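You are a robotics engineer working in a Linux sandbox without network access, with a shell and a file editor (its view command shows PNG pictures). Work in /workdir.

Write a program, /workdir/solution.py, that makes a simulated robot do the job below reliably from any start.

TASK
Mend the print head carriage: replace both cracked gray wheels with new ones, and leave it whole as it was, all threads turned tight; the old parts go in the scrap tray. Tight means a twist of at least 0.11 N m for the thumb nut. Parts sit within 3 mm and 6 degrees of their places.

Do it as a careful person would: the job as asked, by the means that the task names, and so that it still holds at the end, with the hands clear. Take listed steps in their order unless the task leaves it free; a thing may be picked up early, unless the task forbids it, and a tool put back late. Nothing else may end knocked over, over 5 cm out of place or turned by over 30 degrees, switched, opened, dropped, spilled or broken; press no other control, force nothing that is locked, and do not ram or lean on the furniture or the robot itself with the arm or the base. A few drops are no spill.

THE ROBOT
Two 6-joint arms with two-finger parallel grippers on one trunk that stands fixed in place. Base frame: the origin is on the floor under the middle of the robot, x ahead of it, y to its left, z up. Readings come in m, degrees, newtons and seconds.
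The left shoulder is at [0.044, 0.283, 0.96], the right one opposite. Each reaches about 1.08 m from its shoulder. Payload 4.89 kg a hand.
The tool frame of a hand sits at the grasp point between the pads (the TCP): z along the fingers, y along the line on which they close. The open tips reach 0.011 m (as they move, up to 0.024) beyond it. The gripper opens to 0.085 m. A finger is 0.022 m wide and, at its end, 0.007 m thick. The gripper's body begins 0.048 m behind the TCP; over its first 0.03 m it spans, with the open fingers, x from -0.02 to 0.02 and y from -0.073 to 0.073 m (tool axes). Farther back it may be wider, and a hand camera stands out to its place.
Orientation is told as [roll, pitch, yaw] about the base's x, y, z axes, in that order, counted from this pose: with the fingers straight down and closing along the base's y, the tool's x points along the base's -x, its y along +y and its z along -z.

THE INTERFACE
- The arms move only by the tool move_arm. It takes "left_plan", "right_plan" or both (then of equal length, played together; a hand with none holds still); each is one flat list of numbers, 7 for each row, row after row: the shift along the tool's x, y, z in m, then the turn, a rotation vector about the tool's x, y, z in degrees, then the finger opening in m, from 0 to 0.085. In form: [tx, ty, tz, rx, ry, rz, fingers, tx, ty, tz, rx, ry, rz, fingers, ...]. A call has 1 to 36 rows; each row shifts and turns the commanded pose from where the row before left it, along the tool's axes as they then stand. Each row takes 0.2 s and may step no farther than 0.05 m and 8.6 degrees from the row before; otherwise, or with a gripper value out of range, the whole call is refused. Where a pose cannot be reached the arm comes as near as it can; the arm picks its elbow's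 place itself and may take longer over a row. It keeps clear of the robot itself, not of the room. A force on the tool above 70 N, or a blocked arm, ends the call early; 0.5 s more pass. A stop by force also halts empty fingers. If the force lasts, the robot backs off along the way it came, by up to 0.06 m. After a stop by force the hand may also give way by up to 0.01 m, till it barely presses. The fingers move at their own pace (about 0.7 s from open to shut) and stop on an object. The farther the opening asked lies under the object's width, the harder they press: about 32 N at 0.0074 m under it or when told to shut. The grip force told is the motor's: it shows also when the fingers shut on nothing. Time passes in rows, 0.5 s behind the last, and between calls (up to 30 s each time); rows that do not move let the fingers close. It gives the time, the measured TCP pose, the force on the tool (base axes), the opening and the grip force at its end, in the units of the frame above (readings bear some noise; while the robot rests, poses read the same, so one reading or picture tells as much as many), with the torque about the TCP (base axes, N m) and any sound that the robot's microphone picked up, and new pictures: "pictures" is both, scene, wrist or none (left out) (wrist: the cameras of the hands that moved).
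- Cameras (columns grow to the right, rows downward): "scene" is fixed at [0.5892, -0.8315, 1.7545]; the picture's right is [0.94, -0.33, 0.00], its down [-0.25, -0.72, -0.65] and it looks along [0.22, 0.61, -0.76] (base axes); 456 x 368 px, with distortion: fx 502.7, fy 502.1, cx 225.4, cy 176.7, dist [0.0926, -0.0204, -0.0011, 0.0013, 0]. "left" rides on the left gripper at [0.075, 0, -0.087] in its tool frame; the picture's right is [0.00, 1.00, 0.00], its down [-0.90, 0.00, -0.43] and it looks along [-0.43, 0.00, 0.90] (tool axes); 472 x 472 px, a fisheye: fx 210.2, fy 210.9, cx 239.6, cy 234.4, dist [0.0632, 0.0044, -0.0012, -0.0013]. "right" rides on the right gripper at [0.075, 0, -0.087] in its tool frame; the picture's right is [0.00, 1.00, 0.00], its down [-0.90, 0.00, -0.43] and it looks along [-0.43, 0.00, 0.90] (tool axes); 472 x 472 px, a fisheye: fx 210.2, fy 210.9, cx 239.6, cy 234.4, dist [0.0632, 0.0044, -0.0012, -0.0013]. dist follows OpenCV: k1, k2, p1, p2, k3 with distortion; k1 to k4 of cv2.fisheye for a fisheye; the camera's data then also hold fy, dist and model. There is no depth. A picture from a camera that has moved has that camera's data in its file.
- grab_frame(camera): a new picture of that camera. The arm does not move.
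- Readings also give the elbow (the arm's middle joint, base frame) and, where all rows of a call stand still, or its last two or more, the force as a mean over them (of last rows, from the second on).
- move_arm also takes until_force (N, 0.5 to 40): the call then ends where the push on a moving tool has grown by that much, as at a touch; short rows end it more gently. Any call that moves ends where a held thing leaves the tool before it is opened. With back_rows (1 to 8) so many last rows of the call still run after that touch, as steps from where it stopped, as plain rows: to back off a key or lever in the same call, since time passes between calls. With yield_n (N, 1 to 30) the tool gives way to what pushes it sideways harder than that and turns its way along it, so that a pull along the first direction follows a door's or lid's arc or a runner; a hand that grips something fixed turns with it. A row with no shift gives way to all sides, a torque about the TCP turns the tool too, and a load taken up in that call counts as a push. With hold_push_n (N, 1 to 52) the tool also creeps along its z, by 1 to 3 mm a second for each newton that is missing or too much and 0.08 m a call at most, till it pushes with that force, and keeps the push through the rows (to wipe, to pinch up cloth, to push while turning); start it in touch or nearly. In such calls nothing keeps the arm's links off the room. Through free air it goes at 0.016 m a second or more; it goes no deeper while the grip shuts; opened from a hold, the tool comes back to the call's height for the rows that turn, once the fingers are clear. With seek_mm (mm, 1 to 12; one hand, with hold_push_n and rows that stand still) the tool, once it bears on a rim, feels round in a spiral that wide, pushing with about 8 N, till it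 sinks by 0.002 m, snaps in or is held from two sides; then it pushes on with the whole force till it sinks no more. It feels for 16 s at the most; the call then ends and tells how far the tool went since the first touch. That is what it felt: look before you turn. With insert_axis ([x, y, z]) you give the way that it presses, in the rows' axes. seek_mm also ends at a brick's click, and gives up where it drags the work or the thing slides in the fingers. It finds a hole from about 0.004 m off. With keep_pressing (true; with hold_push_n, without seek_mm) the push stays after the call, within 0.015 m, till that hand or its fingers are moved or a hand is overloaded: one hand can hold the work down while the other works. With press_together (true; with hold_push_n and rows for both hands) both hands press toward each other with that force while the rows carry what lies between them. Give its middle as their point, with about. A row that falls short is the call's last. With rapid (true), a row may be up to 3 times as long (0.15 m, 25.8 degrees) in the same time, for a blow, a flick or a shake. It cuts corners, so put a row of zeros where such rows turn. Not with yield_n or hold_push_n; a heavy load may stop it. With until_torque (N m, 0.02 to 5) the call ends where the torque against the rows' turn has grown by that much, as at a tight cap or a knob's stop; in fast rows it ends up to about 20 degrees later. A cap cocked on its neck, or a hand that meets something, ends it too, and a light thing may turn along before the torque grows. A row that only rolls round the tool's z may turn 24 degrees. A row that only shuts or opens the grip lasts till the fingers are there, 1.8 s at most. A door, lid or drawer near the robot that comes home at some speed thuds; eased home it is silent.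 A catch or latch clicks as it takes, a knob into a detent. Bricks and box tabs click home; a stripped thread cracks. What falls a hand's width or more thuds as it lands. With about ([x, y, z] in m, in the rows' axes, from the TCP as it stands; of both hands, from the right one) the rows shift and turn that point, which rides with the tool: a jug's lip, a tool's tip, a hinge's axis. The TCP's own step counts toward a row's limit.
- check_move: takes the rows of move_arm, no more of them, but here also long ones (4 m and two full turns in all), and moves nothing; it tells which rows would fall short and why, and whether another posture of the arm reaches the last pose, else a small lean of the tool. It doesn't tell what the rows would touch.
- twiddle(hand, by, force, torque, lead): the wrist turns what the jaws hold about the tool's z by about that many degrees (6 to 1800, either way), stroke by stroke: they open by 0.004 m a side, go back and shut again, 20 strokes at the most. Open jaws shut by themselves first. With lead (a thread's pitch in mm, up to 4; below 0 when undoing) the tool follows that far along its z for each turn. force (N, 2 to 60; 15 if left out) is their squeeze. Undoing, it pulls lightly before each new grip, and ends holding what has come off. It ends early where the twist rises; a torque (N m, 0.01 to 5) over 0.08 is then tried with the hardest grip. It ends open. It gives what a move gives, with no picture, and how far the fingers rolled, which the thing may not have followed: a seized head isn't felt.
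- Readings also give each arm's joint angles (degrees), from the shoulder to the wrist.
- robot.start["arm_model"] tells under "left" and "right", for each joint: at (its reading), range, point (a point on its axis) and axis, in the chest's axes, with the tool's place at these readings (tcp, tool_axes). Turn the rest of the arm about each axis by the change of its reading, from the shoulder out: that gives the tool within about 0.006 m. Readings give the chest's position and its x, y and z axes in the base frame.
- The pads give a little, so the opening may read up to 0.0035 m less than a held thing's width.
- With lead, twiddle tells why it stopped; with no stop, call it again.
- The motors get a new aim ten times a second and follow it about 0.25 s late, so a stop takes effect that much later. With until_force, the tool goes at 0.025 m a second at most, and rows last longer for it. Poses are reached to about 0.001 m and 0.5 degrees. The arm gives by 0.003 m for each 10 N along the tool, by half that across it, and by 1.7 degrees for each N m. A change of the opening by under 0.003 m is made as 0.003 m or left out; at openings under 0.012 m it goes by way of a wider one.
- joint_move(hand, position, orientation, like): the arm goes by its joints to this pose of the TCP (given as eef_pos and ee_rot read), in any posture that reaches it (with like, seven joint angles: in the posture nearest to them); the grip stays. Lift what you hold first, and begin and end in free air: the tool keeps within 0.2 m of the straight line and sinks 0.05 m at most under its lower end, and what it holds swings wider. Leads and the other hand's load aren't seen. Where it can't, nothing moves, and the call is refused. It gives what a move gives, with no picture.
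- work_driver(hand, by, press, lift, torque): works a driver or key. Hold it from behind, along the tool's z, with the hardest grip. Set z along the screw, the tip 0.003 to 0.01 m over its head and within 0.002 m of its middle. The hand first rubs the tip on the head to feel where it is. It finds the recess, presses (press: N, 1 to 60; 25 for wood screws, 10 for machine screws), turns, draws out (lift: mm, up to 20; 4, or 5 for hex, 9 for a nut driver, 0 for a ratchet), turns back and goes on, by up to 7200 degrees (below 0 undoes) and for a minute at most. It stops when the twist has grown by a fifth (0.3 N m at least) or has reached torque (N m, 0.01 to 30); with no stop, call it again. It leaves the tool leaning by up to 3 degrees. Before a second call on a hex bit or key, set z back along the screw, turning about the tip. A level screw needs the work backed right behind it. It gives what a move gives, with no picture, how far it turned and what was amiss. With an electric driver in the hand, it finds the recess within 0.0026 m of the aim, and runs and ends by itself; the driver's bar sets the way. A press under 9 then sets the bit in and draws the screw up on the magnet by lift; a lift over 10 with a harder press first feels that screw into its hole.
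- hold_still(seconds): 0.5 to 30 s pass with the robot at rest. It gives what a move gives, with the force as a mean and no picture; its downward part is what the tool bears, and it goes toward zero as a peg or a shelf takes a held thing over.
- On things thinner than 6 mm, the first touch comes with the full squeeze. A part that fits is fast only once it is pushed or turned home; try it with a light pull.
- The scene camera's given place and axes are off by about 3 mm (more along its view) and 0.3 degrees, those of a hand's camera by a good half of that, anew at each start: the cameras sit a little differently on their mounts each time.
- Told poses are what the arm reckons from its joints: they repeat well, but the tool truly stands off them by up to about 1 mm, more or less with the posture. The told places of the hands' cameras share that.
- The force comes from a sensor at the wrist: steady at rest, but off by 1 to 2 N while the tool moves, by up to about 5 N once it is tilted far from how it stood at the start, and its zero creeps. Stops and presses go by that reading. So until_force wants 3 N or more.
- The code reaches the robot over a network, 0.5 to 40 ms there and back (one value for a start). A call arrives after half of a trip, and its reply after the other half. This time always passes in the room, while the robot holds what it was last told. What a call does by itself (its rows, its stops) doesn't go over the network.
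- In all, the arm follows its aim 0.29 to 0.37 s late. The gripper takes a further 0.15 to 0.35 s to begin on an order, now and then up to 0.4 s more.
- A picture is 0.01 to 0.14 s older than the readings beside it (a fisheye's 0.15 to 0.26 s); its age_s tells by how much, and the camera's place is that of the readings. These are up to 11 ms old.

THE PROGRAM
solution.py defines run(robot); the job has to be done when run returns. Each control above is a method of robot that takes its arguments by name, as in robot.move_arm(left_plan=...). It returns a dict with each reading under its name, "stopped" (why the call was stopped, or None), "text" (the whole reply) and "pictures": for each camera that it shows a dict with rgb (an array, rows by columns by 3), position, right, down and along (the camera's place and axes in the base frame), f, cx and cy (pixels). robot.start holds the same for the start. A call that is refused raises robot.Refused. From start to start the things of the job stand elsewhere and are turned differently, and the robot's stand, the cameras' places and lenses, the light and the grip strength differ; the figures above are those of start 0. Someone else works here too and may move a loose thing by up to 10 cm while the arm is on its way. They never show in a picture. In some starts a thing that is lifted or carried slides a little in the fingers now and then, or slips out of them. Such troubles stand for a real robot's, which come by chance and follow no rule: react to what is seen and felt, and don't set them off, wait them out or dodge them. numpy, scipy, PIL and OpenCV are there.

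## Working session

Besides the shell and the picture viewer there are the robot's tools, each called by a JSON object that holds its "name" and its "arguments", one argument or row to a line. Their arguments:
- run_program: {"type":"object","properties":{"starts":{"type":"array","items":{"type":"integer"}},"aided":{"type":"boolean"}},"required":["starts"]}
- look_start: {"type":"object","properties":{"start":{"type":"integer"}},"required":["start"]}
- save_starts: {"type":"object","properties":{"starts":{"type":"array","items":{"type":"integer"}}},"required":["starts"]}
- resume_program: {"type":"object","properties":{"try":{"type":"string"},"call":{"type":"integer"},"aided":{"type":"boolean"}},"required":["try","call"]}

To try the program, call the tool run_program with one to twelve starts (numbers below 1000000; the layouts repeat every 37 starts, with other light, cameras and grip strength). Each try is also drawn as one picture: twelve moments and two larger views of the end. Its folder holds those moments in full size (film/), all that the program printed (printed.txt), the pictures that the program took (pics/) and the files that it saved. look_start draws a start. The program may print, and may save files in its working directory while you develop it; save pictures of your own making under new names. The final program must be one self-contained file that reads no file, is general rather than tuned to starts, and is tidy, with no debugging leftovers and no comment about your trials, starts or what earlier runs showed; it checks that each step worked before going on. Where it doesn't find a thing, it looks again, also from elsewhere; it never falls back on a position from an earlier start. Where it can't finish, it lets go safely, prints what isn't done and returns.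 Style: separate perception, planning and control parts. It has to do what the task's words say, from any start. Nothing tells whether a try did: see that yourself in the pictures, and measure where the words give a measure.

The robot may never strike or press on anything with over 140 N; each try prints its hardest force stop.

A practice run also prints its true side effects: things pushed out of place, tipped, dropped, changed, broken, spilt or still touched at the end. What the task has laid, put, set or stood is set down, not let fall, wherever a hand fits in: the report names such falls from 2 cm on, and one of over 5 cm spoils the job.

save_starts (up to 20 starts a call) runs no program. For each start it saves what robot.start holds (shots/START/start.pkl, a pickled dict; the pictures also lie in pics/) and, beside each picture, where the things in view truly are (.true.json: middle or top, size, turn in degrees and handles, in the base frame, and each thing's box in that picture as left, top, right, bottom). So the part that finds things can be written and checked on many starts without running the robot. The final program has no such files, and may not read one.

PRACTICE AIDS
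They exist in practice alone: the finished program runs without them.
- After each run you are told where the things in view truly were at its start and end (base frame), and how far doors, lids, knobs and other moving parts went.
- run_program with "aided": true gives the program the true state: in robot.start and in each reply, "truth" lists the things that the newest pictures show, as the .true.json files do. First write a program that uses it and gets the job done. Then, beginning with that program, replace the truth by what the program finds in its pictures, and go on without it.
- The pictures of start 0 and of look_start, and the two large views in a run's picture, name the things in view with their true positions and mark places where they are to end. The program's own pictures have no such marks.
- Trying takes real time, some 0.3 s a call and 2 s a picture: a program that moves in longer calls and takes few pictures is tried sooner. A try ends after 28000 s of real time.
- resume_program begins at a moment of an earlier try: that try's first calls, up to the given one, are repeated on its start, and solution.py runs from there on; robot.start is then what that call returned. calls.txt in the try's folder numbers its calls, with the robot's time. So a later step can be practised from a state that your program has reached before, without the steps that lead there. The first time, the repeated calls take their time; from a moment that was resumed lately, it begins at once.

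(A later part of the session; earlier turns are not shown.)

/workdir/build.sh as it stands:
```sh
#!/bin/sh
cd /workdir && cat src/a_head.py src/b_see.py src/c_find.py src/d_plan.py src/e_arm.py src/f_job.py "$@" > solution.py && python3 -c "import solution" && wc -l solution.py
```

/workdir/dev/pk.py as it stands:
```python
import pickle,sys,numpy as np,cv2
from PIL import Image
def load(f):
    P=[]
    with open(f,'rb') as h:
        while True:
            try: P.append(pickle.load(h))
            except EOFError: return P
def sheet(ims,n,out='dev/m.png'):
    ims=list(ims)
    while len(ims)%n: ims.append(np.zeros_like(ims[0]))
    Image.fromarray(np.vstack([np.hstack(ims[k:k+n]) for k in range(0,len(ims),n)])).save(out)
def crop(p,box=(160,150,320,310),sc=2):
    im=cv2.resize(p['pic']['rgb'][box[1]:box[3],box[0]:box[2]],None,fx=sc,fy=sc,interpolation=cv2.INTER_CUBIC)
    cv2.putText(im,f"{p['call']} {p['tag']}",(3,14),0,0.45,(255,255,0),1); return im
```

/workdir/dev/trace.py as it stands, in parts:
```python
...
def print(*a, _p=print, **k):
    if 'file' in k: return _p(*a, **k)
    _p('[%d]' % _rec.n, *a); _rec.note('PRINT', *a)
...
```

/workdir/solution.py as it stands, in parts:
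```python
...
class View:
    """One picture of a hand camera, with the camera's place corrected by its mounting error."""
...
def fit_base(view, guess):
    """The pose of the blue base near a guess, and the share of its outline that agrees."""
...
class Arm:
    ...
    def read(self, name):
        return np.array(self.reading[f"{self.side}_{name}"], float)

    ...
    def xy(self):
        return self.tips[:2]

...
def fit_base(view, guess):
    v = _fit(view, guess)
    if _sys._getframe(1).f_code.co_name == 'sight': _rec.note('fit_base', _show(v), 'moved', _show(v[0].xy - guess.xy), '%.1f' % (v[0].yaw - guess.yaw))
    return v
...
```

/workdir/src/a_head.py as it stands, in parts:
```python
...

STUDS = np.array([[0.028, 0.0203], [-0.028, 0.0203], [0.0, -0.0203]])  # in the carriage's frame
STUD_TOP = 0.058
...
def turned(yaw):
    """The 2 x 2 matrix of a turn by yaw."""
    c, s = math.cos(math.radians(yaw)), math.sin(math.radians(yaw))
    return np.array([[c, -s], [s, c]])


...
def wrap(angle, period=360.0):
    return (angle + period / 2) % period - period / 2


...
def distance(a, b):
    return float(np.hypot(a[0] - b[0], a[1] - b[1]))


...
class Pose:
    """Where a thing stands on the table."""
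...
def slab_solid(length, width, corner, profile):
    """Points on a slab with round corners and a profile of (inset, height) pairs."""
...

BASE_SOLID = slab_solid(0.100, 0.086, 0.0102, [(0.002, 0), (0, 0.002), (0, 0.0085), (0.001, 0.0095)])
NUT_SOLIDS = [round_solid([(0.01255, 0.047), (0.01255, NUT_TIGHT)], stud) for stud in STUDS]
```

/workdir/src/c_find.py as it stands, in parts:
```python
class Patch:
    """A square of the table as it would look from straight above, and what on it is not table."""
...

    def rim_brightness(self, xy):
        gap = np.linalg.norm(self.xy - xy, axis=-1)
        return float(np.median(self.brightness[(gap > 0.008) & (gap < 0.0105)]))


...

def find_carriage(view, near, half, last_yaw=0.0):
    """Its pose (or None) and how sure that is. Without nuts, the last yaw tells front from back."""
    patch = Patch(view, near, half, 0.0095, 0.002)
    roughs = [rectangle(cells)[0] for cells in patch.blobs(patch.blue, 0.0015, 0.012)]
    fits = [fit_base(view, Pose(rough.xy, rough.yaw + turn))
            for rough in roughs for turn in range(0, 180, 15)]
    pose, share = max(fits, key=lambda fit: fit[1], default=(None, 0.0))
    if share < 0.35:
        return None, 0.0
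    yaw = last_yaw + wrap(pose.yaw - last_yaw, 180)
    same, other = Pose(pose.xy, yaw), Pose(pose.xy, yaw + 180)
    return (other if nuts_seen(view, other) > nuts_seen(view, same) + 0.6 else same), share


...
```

```bash
cd /workdir; cat src/f_job.py
```

```text
class Job:
    """The steps of the repair. Each raises Missed unless it has seen or felt that it worked."""

    def __init__(self, robot):
        self.arms = [Arm(robot, "left"), Arm(robot, "right")]
        self.arm = self.main = self.arms[0]
        self.nuts = [Part(NUT, station) for station in AT_STUDS]
        self.plate = Part(PLATE, AT_BLOCK)
        self.spacers, self.old_wheels, self.new_wheels = (
            [Part(kind, station) for station in AT_STUDS[:2]] for kind in (SPACER, OLD_WHEEL, NEW_WHEEL))
        self.parts = self.nuts + [self.plate] + self.spacers + self.old_wheels + self.new_wheels
        self.carriage = self.home = self.tray = self.ground = None
        self.bias = np.zeros(2)
        self.bad_spots = []
        self.scrapped = 0
        self.attempt = 0

    def steps(self):
        yield "find the carriage, the tray and the new wheels", self.survey, ()
        yield "measure the carriage", self.measure, ()
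        for part in self.nuts + [self.plate] + self.spacers:
            yield f"take off a {part.kind.name}", self.remove, (part,)
        for part in self.old_wheels:
            yield "put a cracked wheel in the scrap tray", self.scrap, (part,)
        for part in self.new_wheels + self.spacers + [self.plate]:
            yield f"put on a {part.kind.name}", self.fit, (part,)
        for part in self.nuts:
            yield "screw on a thumb nut", self.screw_on, (part,)
        for part in self.nuts:
            yield "tighten a thumb nut", self.tighten, (part,)
        yield "set the carriage back in its place", self.put_back, ()

    def carry_out(self, step, arguments):
        for self.attempt in range(6):
            try:
                self.clear_hand()
                step(*arguments)
                return True
            except Missed as reason:
                print(f"Trying again: {reason}")
        return False

    def clear_hand(self):
        """After a miss: lay down what is held, let go of anything else and rise."""
        if self.arm.load:
            self.lay_aside(self.arm.load)
        if self.arm.height < CARRY - 0.003:
            self.arm.let_go()
            self.arm.rise()

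    def withdraw(self):
        try:
            self.clear_hand()
        except Missed:
            if self.arm.load:
                self.arm.touch(self.arm.load.kind.hold)
            self.arm.let_go()
        self.arm.rest()

    def use(self, arm):
        if arm is not self.arm:
            self.arm.rest()
            self.arm = arm

    # ---- Finding things --------------------------------------------------------------

    def survey(self):
        views, side = [], (-1) ** self.attempt
        for arm, places in zip(self.arms[::-1], ([-0.25, -0.05], [0.55, 0.37, 0.17])):
            self.use(arm)
            views += [arm.look_at(np.array([0.78, y]), 0.2, side * arm.reach.sign) for y in places]
        self.carriage, self.tray = (
            max((find(view, view.place, 0.3) for view in views), key=lambda found: found[1])[0]
            for find in (find_carriage, find_tray))
        if self.carriage is None or self.tray is None:
            raise Missed("the carriage or the tray is not to be seen")
        wheels = [pose for pose in find_new_wheels(views) if self.is_loose(pose)][:2]
        if len(wheels) < 2:
            raise Missed("the new wheels are not to be seen")
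        for part, pose in zip(self.new_wheels, wheels):
            part.pose = pose
        self.ground = Ground(*table_top(views), self.carriage, self.tray, wheels)
        self.main = min(self.arms, key=lambda arm: arm.reach.radius(self.carriage.point(STUDS)).max())

    def is_loose(self, pose):
        """Whether a part seen there lies on the table itself."""
        return (outside_of(self.carriage, (0.100, 0.086), pose.xy) > 0.003
                and outside_of(self.tray, TRAY_INSIDE, pose.xy) > 0.005)

    def taken(self, but=None):
        return [(part.pose.xy, part.kind.radius) for part in self.parts if part.pose and part is not but]

    def track(self, name, find, near):
        """Look for a thing where it is expected, then from higher up and along the table."""
        side = (1 if self.arm.yaw > self.arm.reach.heading(self.arm.xy) else -1) * (-1) ** self.attempt
        for _ in range(3):
            pose = find(self.arm.look_at(near, 0.1, side), near)
            if pose and distance(pose.xy, near) < 0.03:
                return pose
            for aside in (0.0, -0.15, 0.15, -0.3, 0.3):
                if pose is None:
                    side = -side
                    place = np.array([near[0], np.clip(near[1] + aside, -0.45, 0.75)])
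                    pose = find(self.arm.look_at(place, 0.18, side), place)
            if pose is None:
                break
            near = pose.xy
        raise Missed(f"the {name} is not to be seen")

    def locate(self, part):
        def find(view, near):
            poses = [pose for pose in find_parts(view, part.kind, near, 0.2)
                     if self.is_loose(pose) and self.ground.bears(pose.xy)
                     and all(distance(pose.xy, xy) > radius + 0.004 for xy, radius in self.taken(part))]
            return min(poses, key=lambda pose: distance(pose.xy, near), default=None)

        part.pose = self.track(part.kind.name, find, part.pose.xy)

    def locate_tray(self):
        self.tray = self.track("tray", lambda view, near: find_tray(view, near, 0.2)[0], self.tray.xy)

    def locate_carriage(self):
        last = self.carriage
        self.carriage = self.track(
            "carriage", lambda view, near: find_carriage(view, near, 0.2, last.yaw)[0], last.xy)
        if self.home and distance(self.carriage.xy, last.xy) > 0.04:  # someone else has moved it
            self.home = self.carriage

    def measure(self):
        """Walk the camera round the carriage: that fixes both its pose and the camera's mount."""
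        self.use(self.main)
        self.locate_carriage()
        arm, views = self.arm, []
        for turn, height in ((0, 0.13), (135, CARRY), (45, CARRY), (-45, CARRY), (-135, CARRY)):
            place = arm.reach.clamp(self.carriage.xy, height)
            arm.travel(place, arm.reach.heading(place) + turn + 10 * self.attempt - 10, height)
            views.append(arm.look())
        pose, mount, bias, share = calibrate(views, self.carriage)
        if share < 0.55:
            raise Missed("the views of the carriage do not agree")
        self.carriage, self.home, arm.mount, self.bias = pose, pose, mount, bias

    def sight(self, station):
        """Hover over a station and measure the carriage afresh. Where the station is."""
        arm = self.arm
        for _ in range(3):
            place = arm.reach.clamp(self.carriage.point(station.spot))
            arm.travel(place, arm.reach.yaw_like(place, self.carriage.yaw + station.camera + 180))
            pose, share = fit_base(arm.look(), Pose(self.carriage.xy + self.bias, self.carriage.yaw))
            if share > 0.45:
                self.carriage = Pose(pose.xy - self.bias, pose.yaw)
                xy = self.carriage.point(station.spot)
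                if arm.reach.radius(xy) > arm.reach.limit() + 0.01:
                    raise Missed("the carriage stands too far out")
                return xy
            opening = arm.opening
            self.locate_carriage()
            arm.opening = opening
        raise Missed("the carriage cannot be measured")

    def grip_yaw(self, station):
        return self.arm.reach.yaw_like(self.carriage.point(station.spot),
                                       self.carriage.yaw + station.closing - 90, 180)

    # ---- Loose parts -----------------------------------------------------------------

    def leaning_yaw(self, xy, lean):
        """The camera goes on the side away from the card, or on top of a leaning hand."""
        reach = self.arm.reach
        side = 1 if self.arm.yaw > reach.heading(self.arm.xy) else -1
        return reach.heading(xy) + (165 * side if lean else 0)

    def lower_onto(self, part, yaw, lean=0.0):
        """Bring open fingers down round a part on the table. Where it then lies from the tips."""
        ahead = -min(0.007, 0.0004 * lean) * toward(yaw)
        self.arm.opening = max(part.kind.width, 0.024) + (0.020 if self.attempt % 3 < 2 else 0.010)
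        self.arm.travel(part.pose.xy + ahead, yaw, lean=lean)
        self.arm.descend(part.kind.hold + 0.011 * math.sin(math.radians(lean)))

    def lift(self, part, lean):
        """Take a part off the table, only to carry it."""
        self.lower_onto(part, self.leaning_yaw(part.pose.xy, lean), lean)
        if not self.arm.grip(part.kind.width):
            raise Missed(f"the fingers missed the {part.kind.name}")
        self.arm.load = part
        self.arm.rise()

    def pick_up(self, part):
        """Take a part off the table with two grips at right angles, which centre it in the hand."""
        self.use(self.main)
        self.locate(part)
        if self.arm.reach.lean(part.pose.xy):
            self.fetch(part)
        arm, kind, xy = self.arm, part.kind, part.pose.xy
        middle = arm.reach.heading(xy)
        if kind is PLATE:
            last = arm.reach.yaw_like(xy, part.pose.yaw + self.grip_yaw(AT_BLOCK) - self.carriage.yaw)
        else:
            last = middle + 45 + 25 * (self.attempt % 3 - 1) * (self.attempt > 1)
        turn = math.copysign(90, last - middle)
        self.lower_onto(part, last - turn)
        opening = arm.opening
        if not arm.grip(0.024 if kind is PLATE else kind.width):
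            raise Missed(f"the fingers missed the {kind.name}")
        arm.jaws(opening)
        arm.play(arm.rolls(-turn) + arm.still())
        if not arm.grip(kind.width):
            raise Missed(f"the fingers missed the {kind.name}")
        arm.load = part
        arm.rise()

    def fetch(self, part):
        """Bring a far part to where the main hand can stand upright over it."""
        if self.main.reach.lean(part.pose.xy) > 24:
            self.use(min(self.arms, key=lambda arm: arm.reach.radius(part.pose.xy)))
            self.locate(part)
        lean = self.arm.reach.lean(part.pose.xy)
        if lean == math.inf or part.kind is PLATE:
            raise Missed(f"the {part.kind.name} lies out of reach")
        helper = None if self.arm is self.main else self.arm.reach
        spot = self.spot_for(part, helper)
        self.lift(part, max(lean, self.arm.reach.lean(spot)))
        self.set_down(part, spot)
        self.use(self.main)
        self.locate(part)

    def spot_for(self, part, helper=None):
        taken = self.taken(part) + [(xy, 0.0) for xy in self.bad_spots]
        spot = self.ground.free_spot(part.kind, self.main.reach, self.carriage, self.tray, taken, helper)
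        if spot is None:
            raise Missed(f"there is no room for the {part.kind.name}")
        return spot

    def set_down(self, part, xy, floor=0.0):
        """Let go of the held part once it is felt to stand on the floor expected there."""
        arm = self.arm
        lean = max(arm.lean, arm.reach.lean(xy))
        if lean == math.inf:
            raise Missed(f"the place for the {part.kind.name} is out of reach")
        yaw = self.leaning_yaw(xy, lean)
        arm.travel(xy, yaw, lean=lean)
        self.bad_spots.append(xy)
        height = floor + part.kind.hold + 0.011 * math.sin(math.radians(lean))
        arm.descend(height + 0.012)
        felt = arm.touch(height)
        if felt is None or felt > height + 0.007:
            raise Missed(f"the {part.kind.name} does not stand there")
        self.bad_spots.pop()
        part.pose = Pose(arm.xy)
        arm.let_go()
        arm.rise()

    def lay_aside(self, part, helper=None):
        if helper is None and self.arm is not self.main:
            helper = self.arm.reach
        self.set_down(part, self.spot_for(part, helper))

    # ---- Parts on the studs ----------------------------------------------------------

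    def take_off(self, part):
        arm, kind = self.arm, part.kind
        arm.opening = kind.width + 0.008
        xy = self.sight(part.station)
        height = (part.top - 0.012 if kind is NUT else kind.seat) + kind.hold
        arm.poise(xy, 0.066, self.grip_yaw(part.station))
        arm.descend(height)
        unloaded = arm.weight()
        if not arm.grip(kind.width):
            part.pose = Pose(xy)
            raise Missed(f"the {kind.name} is not on its stud")
        arm.load = part
        for lifted, most in ((height + 0.006, 1.8), (CARRY, 2.2))[kind is not NUT:]:
            arm.move(arm.xy, lifted, pace=0.004, still=0)
            if arm.weight() - unloaded > most:
                arm.move(arm.xy, height, pace=0.003)
                arm.let_go()
                raise Missed(f"the {kind.name} takes the carriage with it")

    def take(self, part):
        """Get a part into the main hand, wherever it is."""
        self.use(self.main)
        if part.pose and distance(part.pose.xy, self.carriage.point(part.station.spot)) < 0.004 \
                and self.attempt % 2:  # it slipped right over its stud, and may be back on it
            part.pose = None
        if part.pose:
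            self.pick_up(part)
            return
        if part.kind is NUT:
            self.unscrew(part)
        self.take_off(part)

    def remove(self, part):
        if part is self.nuts[0] and part.pose is None:
            self.bring_within_reach()
        if part.pose and self.is_loose(part.pose):
            self.use(self.main)
            self.locate(part)
        else:
            self.take(part)
            self.lay_aside(part)

    def scrap(self, part):
        self.use(self.main)
        self.locate_tray()
        if count_scrapped(self.arm.look(), self.tray) <= self.scrapped:
            self.bring_to_tray(part)
            self.locate_tray()
            if count_scrapped(self.arm.look(), self.tray) <= self.scrapped:
                raise Missed("the cracked wheel is not in the tray")
        self.scrapped += 1

    def bring_to_tray(self, part):
        nearest = min(self.arms, key=lambda arm: arm.reach.radius(self.tray.xy))
        if nearest is self.main or self.main.reach.lean(self.tray.xy + [0.015, 0]) <= 18:
            self.take(part)
        else:
            if part.pose is None or not self.is_loose(part.pose):
                self.take(part)
                self.lay_aside(part, nearest.reach)
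            self.use(nearest)
            self.locate(part)
            lean = nearest.reach.lean(part.pose.xy)
            if lean == math.inf:
                raise Missed("the cracked wheel lies out of reach")
            self.lift(part, lean)
        self.locate_tray()
        outward = toward(self.arm.reach.heading(self.tray.xy))
        self.set_down(part, self.tray.xy + (0.016, -0.012)[self.scrapped] * outward, TRAY_FLOOR)

    def fit(self, part):
        self.take(part)
        arm, kind = self.arm, part.kind
        xy = self.sight(part.station)
        seated = kind.seat + kind.hold
        arm.poise(xy, STUD_TOP + 0.005 + kind.hold, self.grip_yaw(part.station))
        felt = arm.touch(seated)
        if felt is not None and felt > seated + 0.004:
            arm.seek()
            felt = arm.touch(seated)
        if felt is None or not -0.003 < felt - seated < 0.004 or distance(arm.xy, xy) > 0.004:
            raise Missed(f"the {kind.name} does not go down on its stud")
        part.pose, part.top = None, NUT_FREE
        arm.let_go()
        arm.rise()

    # ---- The nuts --------------------------------------------------------------------

    def spin(self, nut, sense):
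        """Run a slack nut down (sense 1) or up (-1) with the finger tips pressed on its top."""
        arm, push = self.arm, 0.002 + 0.0005 * min(self.attempt, 2)
        arm.opening = 0.010
        xy = self.sight(nut.station)
        arm.poise(xy, NUT_FREE + 0.003, arm.reach.heading(xy) + 168 * sense)
        tops = [arm.touch(NUT_TIGHT)]
        if tops[0] is None:
            nut.pose = Pose(xy)
            raise Missed("the thumb nut is not on its stud")
        arm.move(xy, tops[0] + 0.003)
        while True:
            down = arm.height - tops[-1] + push + (0.0004 if sense > 0 else -0.0002)
            arm.play([arm.row(down)] + arm.rolls(336 * sense) + arm.still())
            tops.append(arm.height)
            nut.top = tops[-1]
            if sense > 0:
                done = nut.top < NUT_TIGHT + (0.0003 if tops[-2] - nut.top > 0.0003 else 0.0012)
            else:
                done = len(tops) > 2 and min(tops[-2:]) > NUT_FREE - 0.0005
            if done or len(tops) > 4 and sense * (tops[-5] - nut.top) < 0.001:
                break
            arm.play([arm.row(-push - 0.003), arm.row()] + arm.rolls(-336 * sense) + arm.still())
        arm.play([arm.row(-push - 0.008)])

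    def grip_nut(self, nut, turn):
        """Grip a nut across two flats, which hold best, starting this far round from the middle
        of the hand's free arc. The hand's torque reading with no load."""
        arm = self.arm
        arm.opening = 0.032
        xy = self.sight(nut.station)
        arm.poise(xy, nut.top + 0.006, self.grip_yaw(nut.station) + turn)
        arm.descend(nut.top - 0.0075)
        zero = self.mean_twist(4)
        for tries_left in (2, 1, 0):
            if not arm.grip(NUT.width):
                raise Missed("the fingers missed the thumb nut")
            if arm.width < 0.02545 or not tries_left:
                return zero
            further = math.copysign(15 if arm.width > 0.0258 else 6, turn)
            arm.jaws(0.032)
            arm.play(arm.rolls(further) + arm.still(1))

    def mean_twist(self, count):
        readings = []
        for _ in range(count):
            self.arm.play(self.arm.still(1))
            readings.append(self.arm.twist)
        return float(np.mean(readings))

    def wrench(self, nut, sense):
        """One stroke on a nut, with the carriage pressed onto the table so that it stays put.
        Clockwise, it ends once the nut is tight. The twist felt at the end."""
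        arm, push = self.arm, 0.0075 + 0.001 * min(self.attempt, 2)
        zero = self.grip_nut(nut, 30 * sense)
        end, height = self.grip_yaw(nut.station) - 30 * sense, arm.height
        arm.play([arm.row(push / 2)] * 2 + arm.still(1))
        twists = [0.0]
        while sense * (arm.yaw - end) > 1 and not (sense > 0 and felt_twist(twists) >= ENOUGH):
            wanted = np.clip(120 * (0.17 - twists[-1]), 2, 15) if sense > 0 else 60
            arm.play(arm.rolls(sense * min(wanted, abs(arm.yaw - end)), 8) + arm.still())
            twists.append(sense * (arm.twist - zero))
        sunk = height - arm.height
        arm.play([arm.row(sunk - push)])
        rubbed = arm.height < PLATE.seat + 0.004
        arm.jaws(0.032)
        if rubbed:
            raise Missed("the fingers slid down onto the plate")
        return felt_twist(twists) if sense > 0 else twists[-1]

    def unscrew(self, nut):
        if nut.top < NUT_FREE - 0.001:
            if not any(self.wrench(nut, -1) < 0.05 for _ in range(4)):
                raise Missed("the thumb nut does not come loose")
        self.spin(nut, -1)
        if nut.top < NUT_FREE - 0.0008:
            raise Missed("the thumb nut does not come up")

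    def screw_on(self, nut):
        if nut.pose or self.attempt % 3 == 2:
            self.fit(nut)
        self.spin(nut, 1)
        if nut.top > NUT_TIGHT + 0.0015:
            raise Missed("the thumb nut does not run down")

    def tighten(self, nut):
        for _ in range(6):
            twist = self.wrench(nut, 1)
            if twist >= ENOUGH:
                return
            if twist < 0.04:
                self.spin(nut, 1)
        raise Missed("the thumb nut does not get tight")

    # ---- The carriage as a whole -----------------------------------------------------

    def slide(self, goal, nuts):
        """Slide the carriage over the table by one of these tight nuts; which one it was."""
        arm = self.arm
        nut = min(nuts, key=lambda n: max(arm.reach.radius(pose.point(n.station.spot))
                                          for pose in (self.carriage, goal)))
        self.grip_nut(nut, 10)
        turn = float(np.clip(wrap(goal.yaw - self.carriage.yaw), -60, 60))
        target = goal.point(nut.station.spot)
        pace = min(0.004, (distance(arm.xy, target) + 1e-4) / (abs(turn) / 3 + 1))
        arm.move(target, arm.height + 0.0003, arm.yaw + turn, pace=pace)
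        arm.jaws(0.032)
        self.carriage = Pose(goal.xy, self.carriage.yaw + turn)
        self.sight(nut.station)
        return nut

    def bring_within_reach(self):
        goal = self.ground.working_pose(self.arm.reach, self.carriage, self.tray, self.taken())
        if goal is None:
            raise Missed("there is no room for the carriage within reach")
        if distance(goal.xy, self.carriage.xy) > 0.002:
            self.slide(goal, self.nuts[1:])

    def put_back(self):
        def in_place():
            return (distance(self.carriage.xy, self.home.xy) < 0.02
                    and abs(wrap(self.carriage.yaw - self.home.yaw)) < 15)

        self.arm.opening = 0.032
        self.sight(AT_STUDS[2])
        if not in_place():
            self.tighten(self.slide(self.home, self.nuts))
            self.sight(AT_STUDS[2])
        if not in_place():
            raise Missed("the carriage is not in its place")


ENOUGH = 0.155  # N m as felt: well over the 0.11 asked, as the readings are noisy


def felt_twist(twists):
    """The twist on a nut by the last readings. A long level run of them counts for more."""
    return max(np.mean(twists[-2:]), np.mean(twists[-5:]) + 0.02 if len(twists) > 5 else 0.0)


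def run(robot):
    job = Job(robot)
    steps = list(job.steps())
    try:
        while steps and job.carry_out(*steps[0][1:]):
            steps.pop(0)
    except robot.Refused as refusal:
        print(f"The robot refused a move: {refusal}")
    try:
        job.withdraw()
    except (Missed, robot.Refused) as reason:
        print(f"The hand is not clear: {reason}")
    print("Not done: " + "; ".join(step[0] for step in steps) if steps else "The carriage is mended.")
```

```bash
cd /workdir; cat > dev/a1.py <<'E'
import sys; sys.path.insert(0,'dev')
from pk import *
P=load('runs/012_start20/pics.pks')
sheet([crop(p,(0,0,472,472),1) for p in P[3:12]],3)
for t in P[4]['truth']: print(t)
E
python dev/a1.py
```

```text
{'name': 'print head carriage', 'centre': [0.832, 0.183, 0.769], 'size': [0.1, 0.086, 0.058], 'yaw': -117.0, 'tilt': 0, 'foot_top_z': [0.74, 0.798]}
{'name': 'roller wheel', 'centre': [1.005, -0.041, 0.745], 'size': [0.024, 0.024, 0.011], 'yaw': 133.0, 'tilt': 0, 'foot_top_z': [0.74, 0.751]}
{'name': 'aluminum spacer', 'centre': [0.862, 0.199, 0.775], 'size': [0.012, 0.012, 0.011], 'yaw': -117.0, 'tilt': 0, 'foot_top_z': [0.77, 0.781]}
{'name': 'roller wheel', 'centre': [0.912, 0.344, 0.745], 'size': [0.024, 0.024, 0.011], 'yaw': -169.0, 'tilt': 0, 'foot_top_z': [0.74, 0.751]}
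{'name': 'aluminum spacer', 'centre': [0.837, 0.149, 0.775], 'size': [0.012, 0.012, 0.011], 'yaw': -117.0, 'tilt': 0, 'foot_top_z': [0.77, 0.781]}
{'name': 'brass spacer', 'centre': [0.814, 0.192, 0.754], 'size': [0.012, 0.012, 0.009], 'yaw': -117.0, 'tilt': 0, 'foot_top_z': [0.75, 0.759]}
{'name': 'roller wheel', 'centre': [0.814, 0.192, 0.764], 'size': [0.024, 0.024, 0.011], 'yaw': -117.0, 'tilt': 0, 'foot_top_z': [0.759, 0.77]}
{'name': 'aluminum spacer', 'centre': [0.814, 0.192, 0.775], 'size': [0.012, 0.012, 0.011], 'yaw': -117.0, 'tilt': 0, 'foot_top_z': [0.77, 0.781]}
{'name': 'front plate', 'centre': [0.832, 0.183, 0.79], 'size': [0.073, 0.058, 0.019], 'yaw': -117.0, 'tilt': 0, 'foot_top_z': [0.781, 0.8]}
{'name': 'thumb nut', 'centre': [0.862, 0.199, 0.79], 'size': [0.026, 0.026, 0.012], 'yaw': -117.0, 'tilt': 0, 'foot_top_z': [0.784, 0.796]}
{'name': 'thumb nut', 'centre': [0.837, 0.149, 0.79], 'size': [0.026, 0.026, 0.012], 'yaw': -117.0, 'tilt': 0, 'foot_top_z': [0.784, 0.796]}
{'name': 'thumb nut', 'centre': [0.814, 0.192, 0.79], 'size': [0.026, 0.026, 0.012], 'yaw': -117.0, 'tilt': 0, 'foot_top_z': [0.784, 0.796]}
{'name': 'cracked gray wheel', 'centre': [0.862, 0.199, 0.764], 'size': [0.024, 0.024, 0.011], 'yaw': -117.0, 'tilt': 0, 'foot_top_z': [0.759, 0.77]}
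{'name': 'cracked gray wheel', 'centre': [0.837, 0.149, 0.764], 'size': [0.024, 0.024, 0.011], 'yaw': -117.0, 'tilt': 0, 'foot_top_z': [0.759, 0.77]}
{'name': 'scrap tray inside', 'top': [0.841, 0.008, 0.744], 'size': [0.1, 0.075], 'yaw': 55.0}
{'name': 'scrap tray', 'centre': [0.841, 0.008, 0.751], 'size': [0.11, 0.085, 0.022], 'yaw': 55.0, 'tilt': 0, 'foot_top_z': [0.74, 0.762]}
```

View /workdir/dev/m.png

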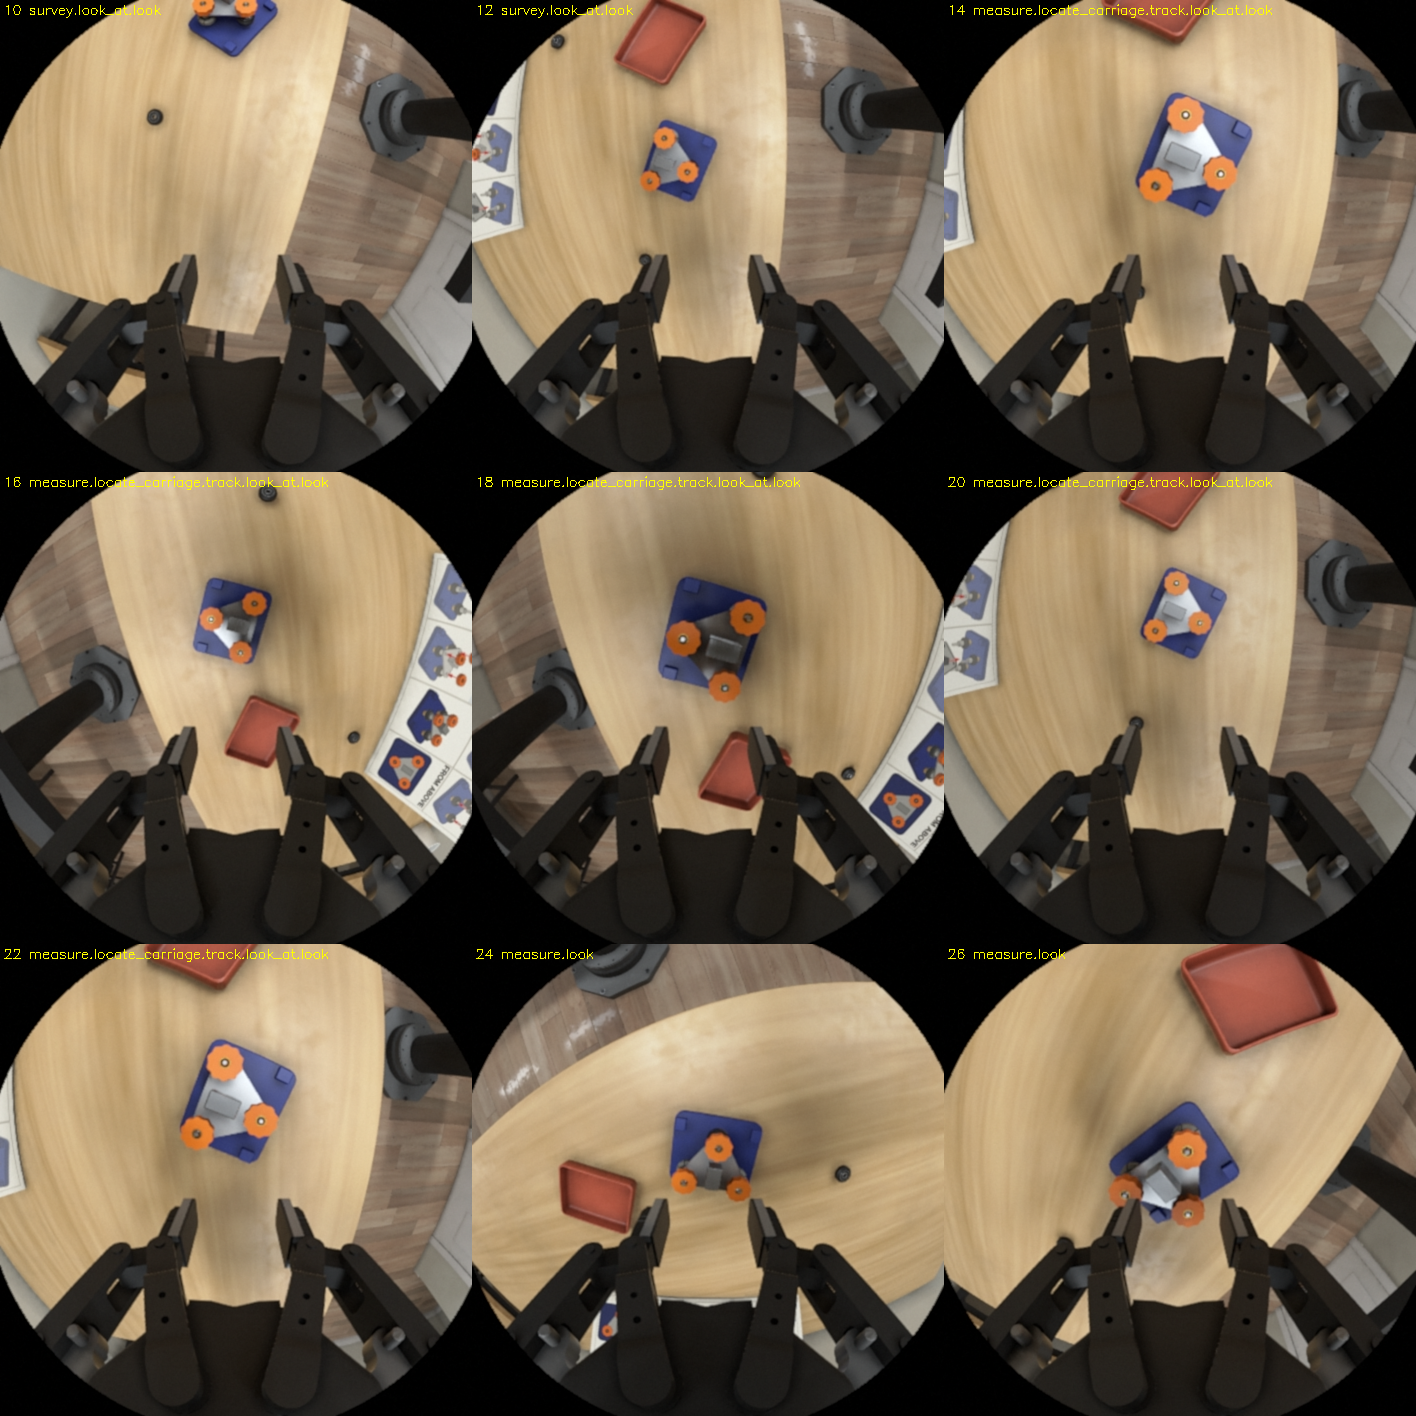

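```bash
cd /workdir; cat dev/t8.py | head -40; python - <<'E'
import re
s=open('src/c_find.py').read()
old=s[s.index("def find_carriage("):s.index("    pose, share = max(fits")]
new='''def find_carriage(view, near, half, last_yaw=0.0):
    """Its pose (or None) and how sure that is. Without nuts, the last yaw tells front from back."""
    patch = Patch(view, near, half, 0.0095, 0.002)
    roughs = patch.rectangles(patch.blue, BASE_SIZE)
    fits = [fit_base(view, rough) for rough in roughs[:8]]
'''
s=s.replace(old,new)
s=s.replace('''    def rim_brightness(self''','''    def rectangles(self, mask, size):
        """For each turn, where a rectangle covers much mask and little table. The best first."""
        n = math.ceil(np.hypot(*size) / 2 / self.cell)
        offsets = np.moveaxis(np.mgrid[-n:n + 1, -n:n + 1], 0, -1) * self.cell
        gain, found = mask.astype(np.float32) - self.clear, []
        for yaw in range(0, 180, 5):
            shape = np.all(np.abs(offsets @ turned(yaw)) < size / 2, -1).astype(np.float32)
            score = cv2.filter2D(gain, -1, shape / shape.sum(), borderType=cv2.BORDER_CONSTANT)
            peak = np.unravel_index(score.argmax(), score.shape)
            found.append((score[peak], Pose(self.xy[peak], yaw)))
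        return [pose for score, pose in sorted(found, key=lambda f: -f[0]) if score > 0.15]

    def rim_brightness(self''')
open('src/c_find.py','w').write(s)
s=open('src/a_head.py').read()
s=s.replace("STUDS = np.array","BASE_SIZE = np.array([0.100, 0.086])\nSTUDS = np.array",1).replace("slab_solid(0.100, 0.086, 0.0102","slab_solid(*BASE_SIZE, 0.0102")
open('src/a_head.py','w').write(s)
for f in ('src/d_plan.py','src/f_job.py'):
    s=open(f).read(); s=s.replace("(0.100, 0.086)","BASE_SIZE"); open(f,'w').write(s)
E
./build.sh
cat > dev/a2.py <<'E'
import sys,glob,time; sys.path.insert(0,'dev'); sys.path.insert(0,'.')
from pk import *
from solution import *
for f in sorted(glob.glob('runs/01[12]_*/pics.pks')):
    P=load(f); out=[]
    for p in P:
        tr=[t for t in p['truth'] if t['name']=='print head carriage']
        v=View(p['pic'],np.zeros(6),p['w']); t0=time.time()
        pose,sh=find_carriage(v,v.place,0.3)
        if not tr:
            if pose: out.append('FALSE %d %.2f'%(p['call'],sh))
            continue
        c=np.array(tr[0]['centre'][:2]); d=distance(v.place,c)
        if pose is None: out.append('none(%d d%.2f)'%(p['call'],d))
        else:
            e=distance(pose.xy,c); ey=wrap(pose.yaw-tr[0]['yaw'])
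            out.append(('%.2f'%sh) if e<0.007 and abs(ey)<2 else 'BAD(%d d%.2f e%.0f %.0f s%.2f)'%(p['call'],d,e*1e3,ey,sh))
    print(f,len(P),'%.2fs'%(time.time()-t0),' '.join(out))
E
python dev/a2.py
```

```text
import sys; sys.path.insert(0,'dev')
from t7 import *
names={'NUT':'thumb nut','PLATE':'front plate','SPACER':'aluminum spacer'}
for st in (1,3,9,16,21):
    P=load(f'runs/009_start{st}/pics.pks')
    out={k:[] for k in ('NUT','PLATE','SPACER','new','old','falseW')}
    for q in [p for p in P if p['tag'].split()[0] in('all','hover','find','high','parked')]:
        v=View(q['pic'],np.zeros(6),q['w']); c=np.array(q['pos'][:2])
        for k,n in names.items():
            for p in find_parts(v,globals()[k],c,0.12):
                if k=='PLATE':
                    T=tr(q,n); out[k].append(err(p.point(-BLOCK),T)+('/%d'%wrap(p.yaw-T[0]['yaw']) if T else ''))
                else: out[k].append(err(p.xy,tr(q,n,True)))
        pa=Patch(v,c,0.12)
        for xy in pa.discs(pa.gray,0.012):
            a,b=err(xy,tr(q,'roller wheel',True)),err(xy,tr(q,'cracked gray wheel',True))
            k,e=('new',a) if 'F' not in a else ('old',b) if 'F' not in b else ('falseW',a)
            out[k].append(e+'/%.2f'%pa.rim_brightness(xy))
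    print(st)
    for k,o in out.items(): print('  ',k,*o)
1250 solution.py
runs/011_start0/pics.pks 2 0.16s 0.77 0.82
runs/011_start10/pics.pks 2 0.15s none(3 d0.31) 0.77
runs/011_start18/pics.pks 2 0.15s none(3 d0.41) 0.75
runs/011_start19/pics.pks 2 0.12s none(3 d0.71) none(5 d0.55)
runs/011_start20/pics.pks 2 0.15s none(3 d0.42) 0.71
runs/011_start23/pics.pks 2 0.15s none(3 d0.41) 0.64
runs/011_start25/pics.pks 2 0.15s none(3 d0.30) 0.77
runs/011_start27/pics.pks 2 0.15s none(3 d0.27) 0.71
runs/011_start35/pics.pks 2 0.14s none(3 d0.38) 0.72
runs/011_start4/pics.pks 2 0.14s none(3 d0.45) 0.74
runs/012_start20/pics.pks 50 0.15s none(3 d0.42) 0.61 none(8 d0.36) 0.59 0.80 0.76 0.81 0.70 0.79 0.77 0.69 0.73 0.65 0.68 0.76 0.76 0.76 0.69 0.76 0.82 0.67 0.79 0.78 0.76 0.68 0.76 0.80 0.68 0.78 0.63 0.80 none(66 d0.14) 0.70 0.81 0.77 0.76 0.68 0.75 0.68 0.58 0.63 0.70 0.67 0.76 0.77 0.69 0.77 0.80 0.68 0.80
runs/012_start35/pics.pks 28 0.13s none(3 d0.38) 0.72 none(8 d0.43) none(10 d0.26) 0.72 0.75 0.70 none(18 d0.07) 0.64 0.64 0.68 0.75 0.74 0.69 0.71 none(34 d0.07) 0.62 0.71 0.67 0.64 0.57 BAD(64 d0.13 e2 180 s0.61) none(66 d0.23) 0.50 0.71 0.64 0.56 0.71
```

```bash
cd /workdir; cat > dev/a1.py <<'E'
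import sys; sys.path.insert(0,'dev')
from pk import *
P=load('runs/012_start35/pics.pks'); Q=load('runs/012_start20/pics.pks')
sheet([crop(p,(0,0,472,472),1) for p in P if p['call'] in (18,34,64,66,10)]+[crop(p,(0,0,472,472),1) for p in Q if p['call']==66],3)
E
python dev/a1.py; grep -v "^[0-9]* t.*travel" runs/012_start35/trace.txt | cut -c1-200 | tail -50
```

```text
43 t61 r50 l bring_within_reach.slide.grip_nut.poise.move xy 0.8901 0.1413 z68.0 rot 0.2 0.1 -23.5 j7 -14 F -1.0 -0.2 -0.3 T 0.04 -0.15 -0.01 w32.3 g0  
44 t62 r50 l bring_within_reach.slide.grip_nut.poise.move xy 0.8910 0.1408 z64.9 rot 0.2 0.1 -23.4 j7 -14 F -0.8 0.0 0.1 T 0.01 -0.11 0.00 w32.3 g0  
45 t64 r51 l bring_within_reach.slide.grip_nut.poise.move xy 0.8904 0.1410 z62.3 rot -0.4 -0.3 -23.4 j7 -14 F -1.3 0.2 0.3 T -0.03 -0.16 0.00 w32.3 g0  
46 t65 r52 l bring_within_reach.slide.grip_nut.descend.move xy 0.8904 0.1410 z48.2 rot 0.2 0.3 -23.4 j7 -14 F -0.3 -0.4 0.2 T 0.06 -0.04 -0.01 w32.3 g0  
47 t66 r52 l bring_within_reach.slide.grip_nut.mean_twist xy 0.8905 0.1412 z48.3 rot 0.2 0.2 -23.4 j7 -14 F -0.3 -0.6 0.2 T 0.07 -0.05 0.00 w32.3 g0  
48 t67 r53 l bring_within_reach.slide.grip_nut.mean_twist xy 0.8905 0.1412 z48.3 rot 0.2 0.2 -23.4 j7 -14 F -0.3 -0.6 0.2 T 0.06 -0.04 0.00 w32.3 g0  
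49 t68 r53 l bring_within_reach.slide.grip_nut.mean_twist xy 0.8905 0.1412 z48.3 rot 0.2 0.2 -23.4 j7 -14 F -0.2 -0.5 0.2 T 0.09 -0.03 0.00 w32.3 g0  
50 t69 r54 l bring_within_reach.slide.grip_nut.mean_twist xy 0.8905 0.1412 z48.3 rot 0.2 0.2 -23.4 j7 -14 F -0.2 -0.5 0.2 T 0.09 -0.03 0.00 w32.3 g0  
51 t70 r59 l bring_within_reach.slide.grip_nut.grip.jaws xy 0.8904 0.1411 z48.4 rot 0.1 0.2 -23.4 j7 -14 F -0.2 -0.8 0.2 T 0.08 -0.01 0.00 w25.5 g29  
52 t71 r63 l bring_within_reach.slide.grip_nut.jaws xy 0.8904 0.1411 z48.4 rot 0.1 0.2 -23.4 j7 -14 F -0.2 -0.8 0.2 T 0.11 -0.02 -0.01 w31.5 g0  
53 t72 r63 l bring_within_reach.slide.grip_nut xy 0.8904 0.1411 z48.4 rot 0.1 0.2 -29.2 j7 -19 F -0.2 0.2 0.4 T -0.02 -0.03 0.00 w31.5 g0  
54 t74 r70 l bring_within_reach.slide.grip_nut.grip.jaws xy 0.8905 0.1411 z48.5 rot 0.2 0.2 -29.2 j7 -19 F -0.4 0.2 0.5 T 0.01 -0.07 0.00 w25.8 g31  
55 t75 r75 l bring_within_reach.slide.grip_nut.jaws xy 0.8905 0.1411 z48.5 rot 0.2 0.2 -29.2 j7 -19 F -0.3 0.2 0.5 T -0.04 -0.03 0.00 w31.9 g0  
56 t76 r76 l bring_within_reach.slide.grip_nut xy 0.8905 0.1411 z48.4 rot 0.1 0.2 -35.3 j7 -25 F -0.7 -0.1 0.3 T 0.01 -0.07 0.00 w31.9 g0  
57 t78 r82 l bring_within_reach.slide.grip_nut.grip.jaws xy 0.8904 0.1410 z48.5 rot 0.2 0.2 -35.2 j7 -25 F -0.7 -0.1 0.4 T 0.03 -0.09 0.00 w25.8 g30  
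58 t80 r99 l bring_within_reach.slide.move xy 0.8582 0.1561 z48.6 rot 0.0 0.1 -35.3 j7 -26 F 0.3 -0.2 0.6 T 0.20 -0.16 -0.02 w25.8 g31  
59 t82 r105 l bring_within_reach.slide.jaws xy 0.8582 0.1561 z48.6 rot 0.0 0.1 -35.3 j7 -26 F -0.1 -0.4 0.2 T 0.05 -0.03 0.01 w31.9 g0  
   # fit_base [(0.8755,0.1449,596.6) 0.7016] moved [0.3 0. ] -0.2
   # find_parts [(0.9410,0.3720,0.0) (0.8942,0.2885,0.0)]
   # find_parts [(0.8942,0.2897,0.0) (0.9414,0.3732,0.0)]
   # find_tray [(0.8123,-0.0047,4.6) 0.9829]
   # fit_base [(0.8756,0.1448,596.5) 0.7016] moved [ 0.1 -0.1] -0.0
   # fit_base [(0.8754,0.1449,596.6) 0.6988] moved [-0.2  0.2] 0.1
73 t100 r118 l put_back.slide.grip_nut.poise.move xy 0.8586 0.1561 z67.9 rot 0.0 -0.1 -23.4 j7 -14 F -0.3 0.2 -0.2 T -0.04 -0.03 0.00 w31.9 g0  
74 t101 r119 l put_back.slide.grip_nut.poise.move xy 0.8579 0.1569 z64.8 rot 0.0 -0.1 -23.4 j7 -14 F -0.5 -0.1 0.5 T 0.01 -0.06 0.00 w31.9 g0  
75 t102 r120 l put_back.slide.grip_nut.poise.move xy 0.8587 0.1562 z61.6 rot 0.1 0.4 -23.4 j7 -14 F -0.1 0.0 0.4 T 0.00 -0.01 0.00 w31.9 g0  
76 t103 r120 l put_back.slide.grip_nut.poise.move xy 0.8582 0.1560 z68.6 rot 0.0 -0.1 -23.4 j7 -14 F -0.7 -0.1 -0.3 T 0.04 -0.08 0.00 w31.9 g0  
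77 t104 r121 l put_back.slide.grip_nut.poise.move xy 0.8580 0.1558 z64.4 rot 0.0 -0.1 -23.4 j7 -14 F -0.2 -0.1 -0.2 T 0.00 0.00 0.01 w31.9 g0  
78 t105 r122 l put_back.slide.grip_nut.poise.move xy 0.8585 0.1567 z62.6 rot 0.0 -0.1 -23.4 j7 -14 F -0.3 0.0 0.2 T 0.00 -0.03 0.00 w31.9 g0  
79 t106 r122 l put_back.slide.grip_nut.poise.move xy 0.8583 0.1558 z67.7 rot 0.0 -0.1 -23.4 j7 -14 F -0.2 0.3 -0.8 T -0.03 -0.03 -0.03 w31.9 g0  
80 t107 r123 l put_back.slide.grip_nut.poise.move xy 0.8578 0.1567 z64.7 rot 0.1 0.4 -22.9 j7 -14 F -0.7 -0.7 -0.2 T 0.10 -0.10 0.00 w31.9 g0  
81 t108 r124 l put_back.slide.grip_nut.poise.move xy 0.8578 0.1566 z62.9 rot 0.0 -0.1 -23.4 j7 -14 F -0.6 -0.6 0.3 T 0.08 -0.06 -0.01 w31.9 g0  
82 t110 r124 l put_back.slide.grip_nut.descend.move xy 0.8581 0.1563 z48.1 rot 0.0 -0.1 -23.4 j7 -14 F 0.0 -0.8 0.8 T 0.12 0.01 0.00 w31.9 g0  
83 t111 r125 l put_back.slide.grip_nut.mean_twist xy 0.8581 0.1563 z48.3 rot 0.0 -0.1 -23.4 j7 -14 F -0.2 -0.7 0.8 T 0.11 0.01 -0.01 w31.9 g0  
84 t112 r126 l put_back.slide.grip_nut.mean_twist xy 0.8581 0.1563 z48.3 rot 0.0 -0.1 -23.4 j7 -14 F -0.1 -0.7 0.7 T 0.10 0.02 -0.02 w31.9 g0  
85 t113 r126 l put_back.slide.grip_nut.mean_twist xy 0.8581 0.1563 z48.2 rot 0.0 -0.1 -23.4 j7 -14 F -0.1 -0.7 0.8 T 0.11 0.01 -0.02 w31.9 g0  
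86 t114 r127 l put_back.slide.grip_nut.mean_twist xy 0.8581 0.1563 z48.2 rot 0.0 -0.1 -23.4 j7 -14 F -0.1 -0.7 0.7 T 0.13 0.03 -0.01 w31.9 g0  
87 t115 r132 l put_back.slide.grip_nut.grip.jaws xy 0.8583 0.1563 z48.4 rot -0.4 -0.1 -23.4 j7 -14 F -0.0 0.0 0.9 T -0.03 0.06 0.00 w25.5 g30  
88 t116 r136 l put_back.slide.grip_nut.jaws xy 0.8583 0.1563 z48.4 rot -0.4 -0.1 -23.4 j7 -14 F -0.1 0.1 0.8 T 0.03 0.00 0.00 w31.5 g0  
89 t117 r136 l put_back.slide.grip_nut xy 0.8583 0.1563 z48.4 rot -0.4 -0.1 -29.7 j7 -21 F 0.2 -0.6 0.0 T 0.10 0.04 0.00 w31.5 g0  
90 t119 r141 l put_back.slide.grip_nut.grip.jaws xy 0.8583 0.1563 z48.4 rot -0.4 -0.1 -29.7 j7 -21 F -0.0 -0.6 0.1 T 0.08 0.01 0.00 w25.8 g31  
91 t120 r144 l put_back.slide.grip_nut.jaws xy 0.8583 0.1563 z48.3 rot -0.4 -0.1 -29.7 j7 -21 F 0.0 -0.6 0.0 T 0.09 0.01 0.00 w31.9 g0  
92 t121 r144 l put_back.slide.grip_nut xy 0.8582 0.1563 z48.4 rot -0.4 -0.1 -35.4 j7 -26 F 0.1 -0.3 0.1 T 0.07 0.04 0.00 w31.9 g0  
93 t122 r150 l put_back.slide.grip_nut.grip.jaws xy 0.8582 0.1563 z48.4 rot -0.4 -0.1 -35.3 j7 -26 F 0.1 -0.4 0.3 T 0.08 0.04 -0.01 w25.8 g30  
94 t125 r165 l put_back.slide.move xy 0.8905 0.1410 z48.5 rot -0.1 0.0 -35.4 j7 -26 F -1.8 0.4 -0.5 T -0.12 -0.07 -0.05 w25.8 g30  
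95 t126 r170 l put_back.slide.jaws xy 0.8905 0.1409 z48.1 rot 0.0 0.1 -35.5 j7 -26 F -1.2 -0.1 -0.5 T 0.02 -0.11 -0.02 w31.9 g0  
   # fit_base [(0.9078,0.1299,596.5) 0.7038] moved [0.1 0.2] -0.3
   # fit_base [(0.9079,0.1301,596.5) 0.7027] moved [0.1 0.2] 0.0
101 t133 r175 l withdraw.rest.rise.move xy 0.8906 0.1414 z119.6 rot 0.1 0.1 146.6 j7 156 F -0.5 -0.9 -0.8 T 0.14 -0.06 -0.02 w31.9 g0  
   # PRINT The carriage is mended.
```

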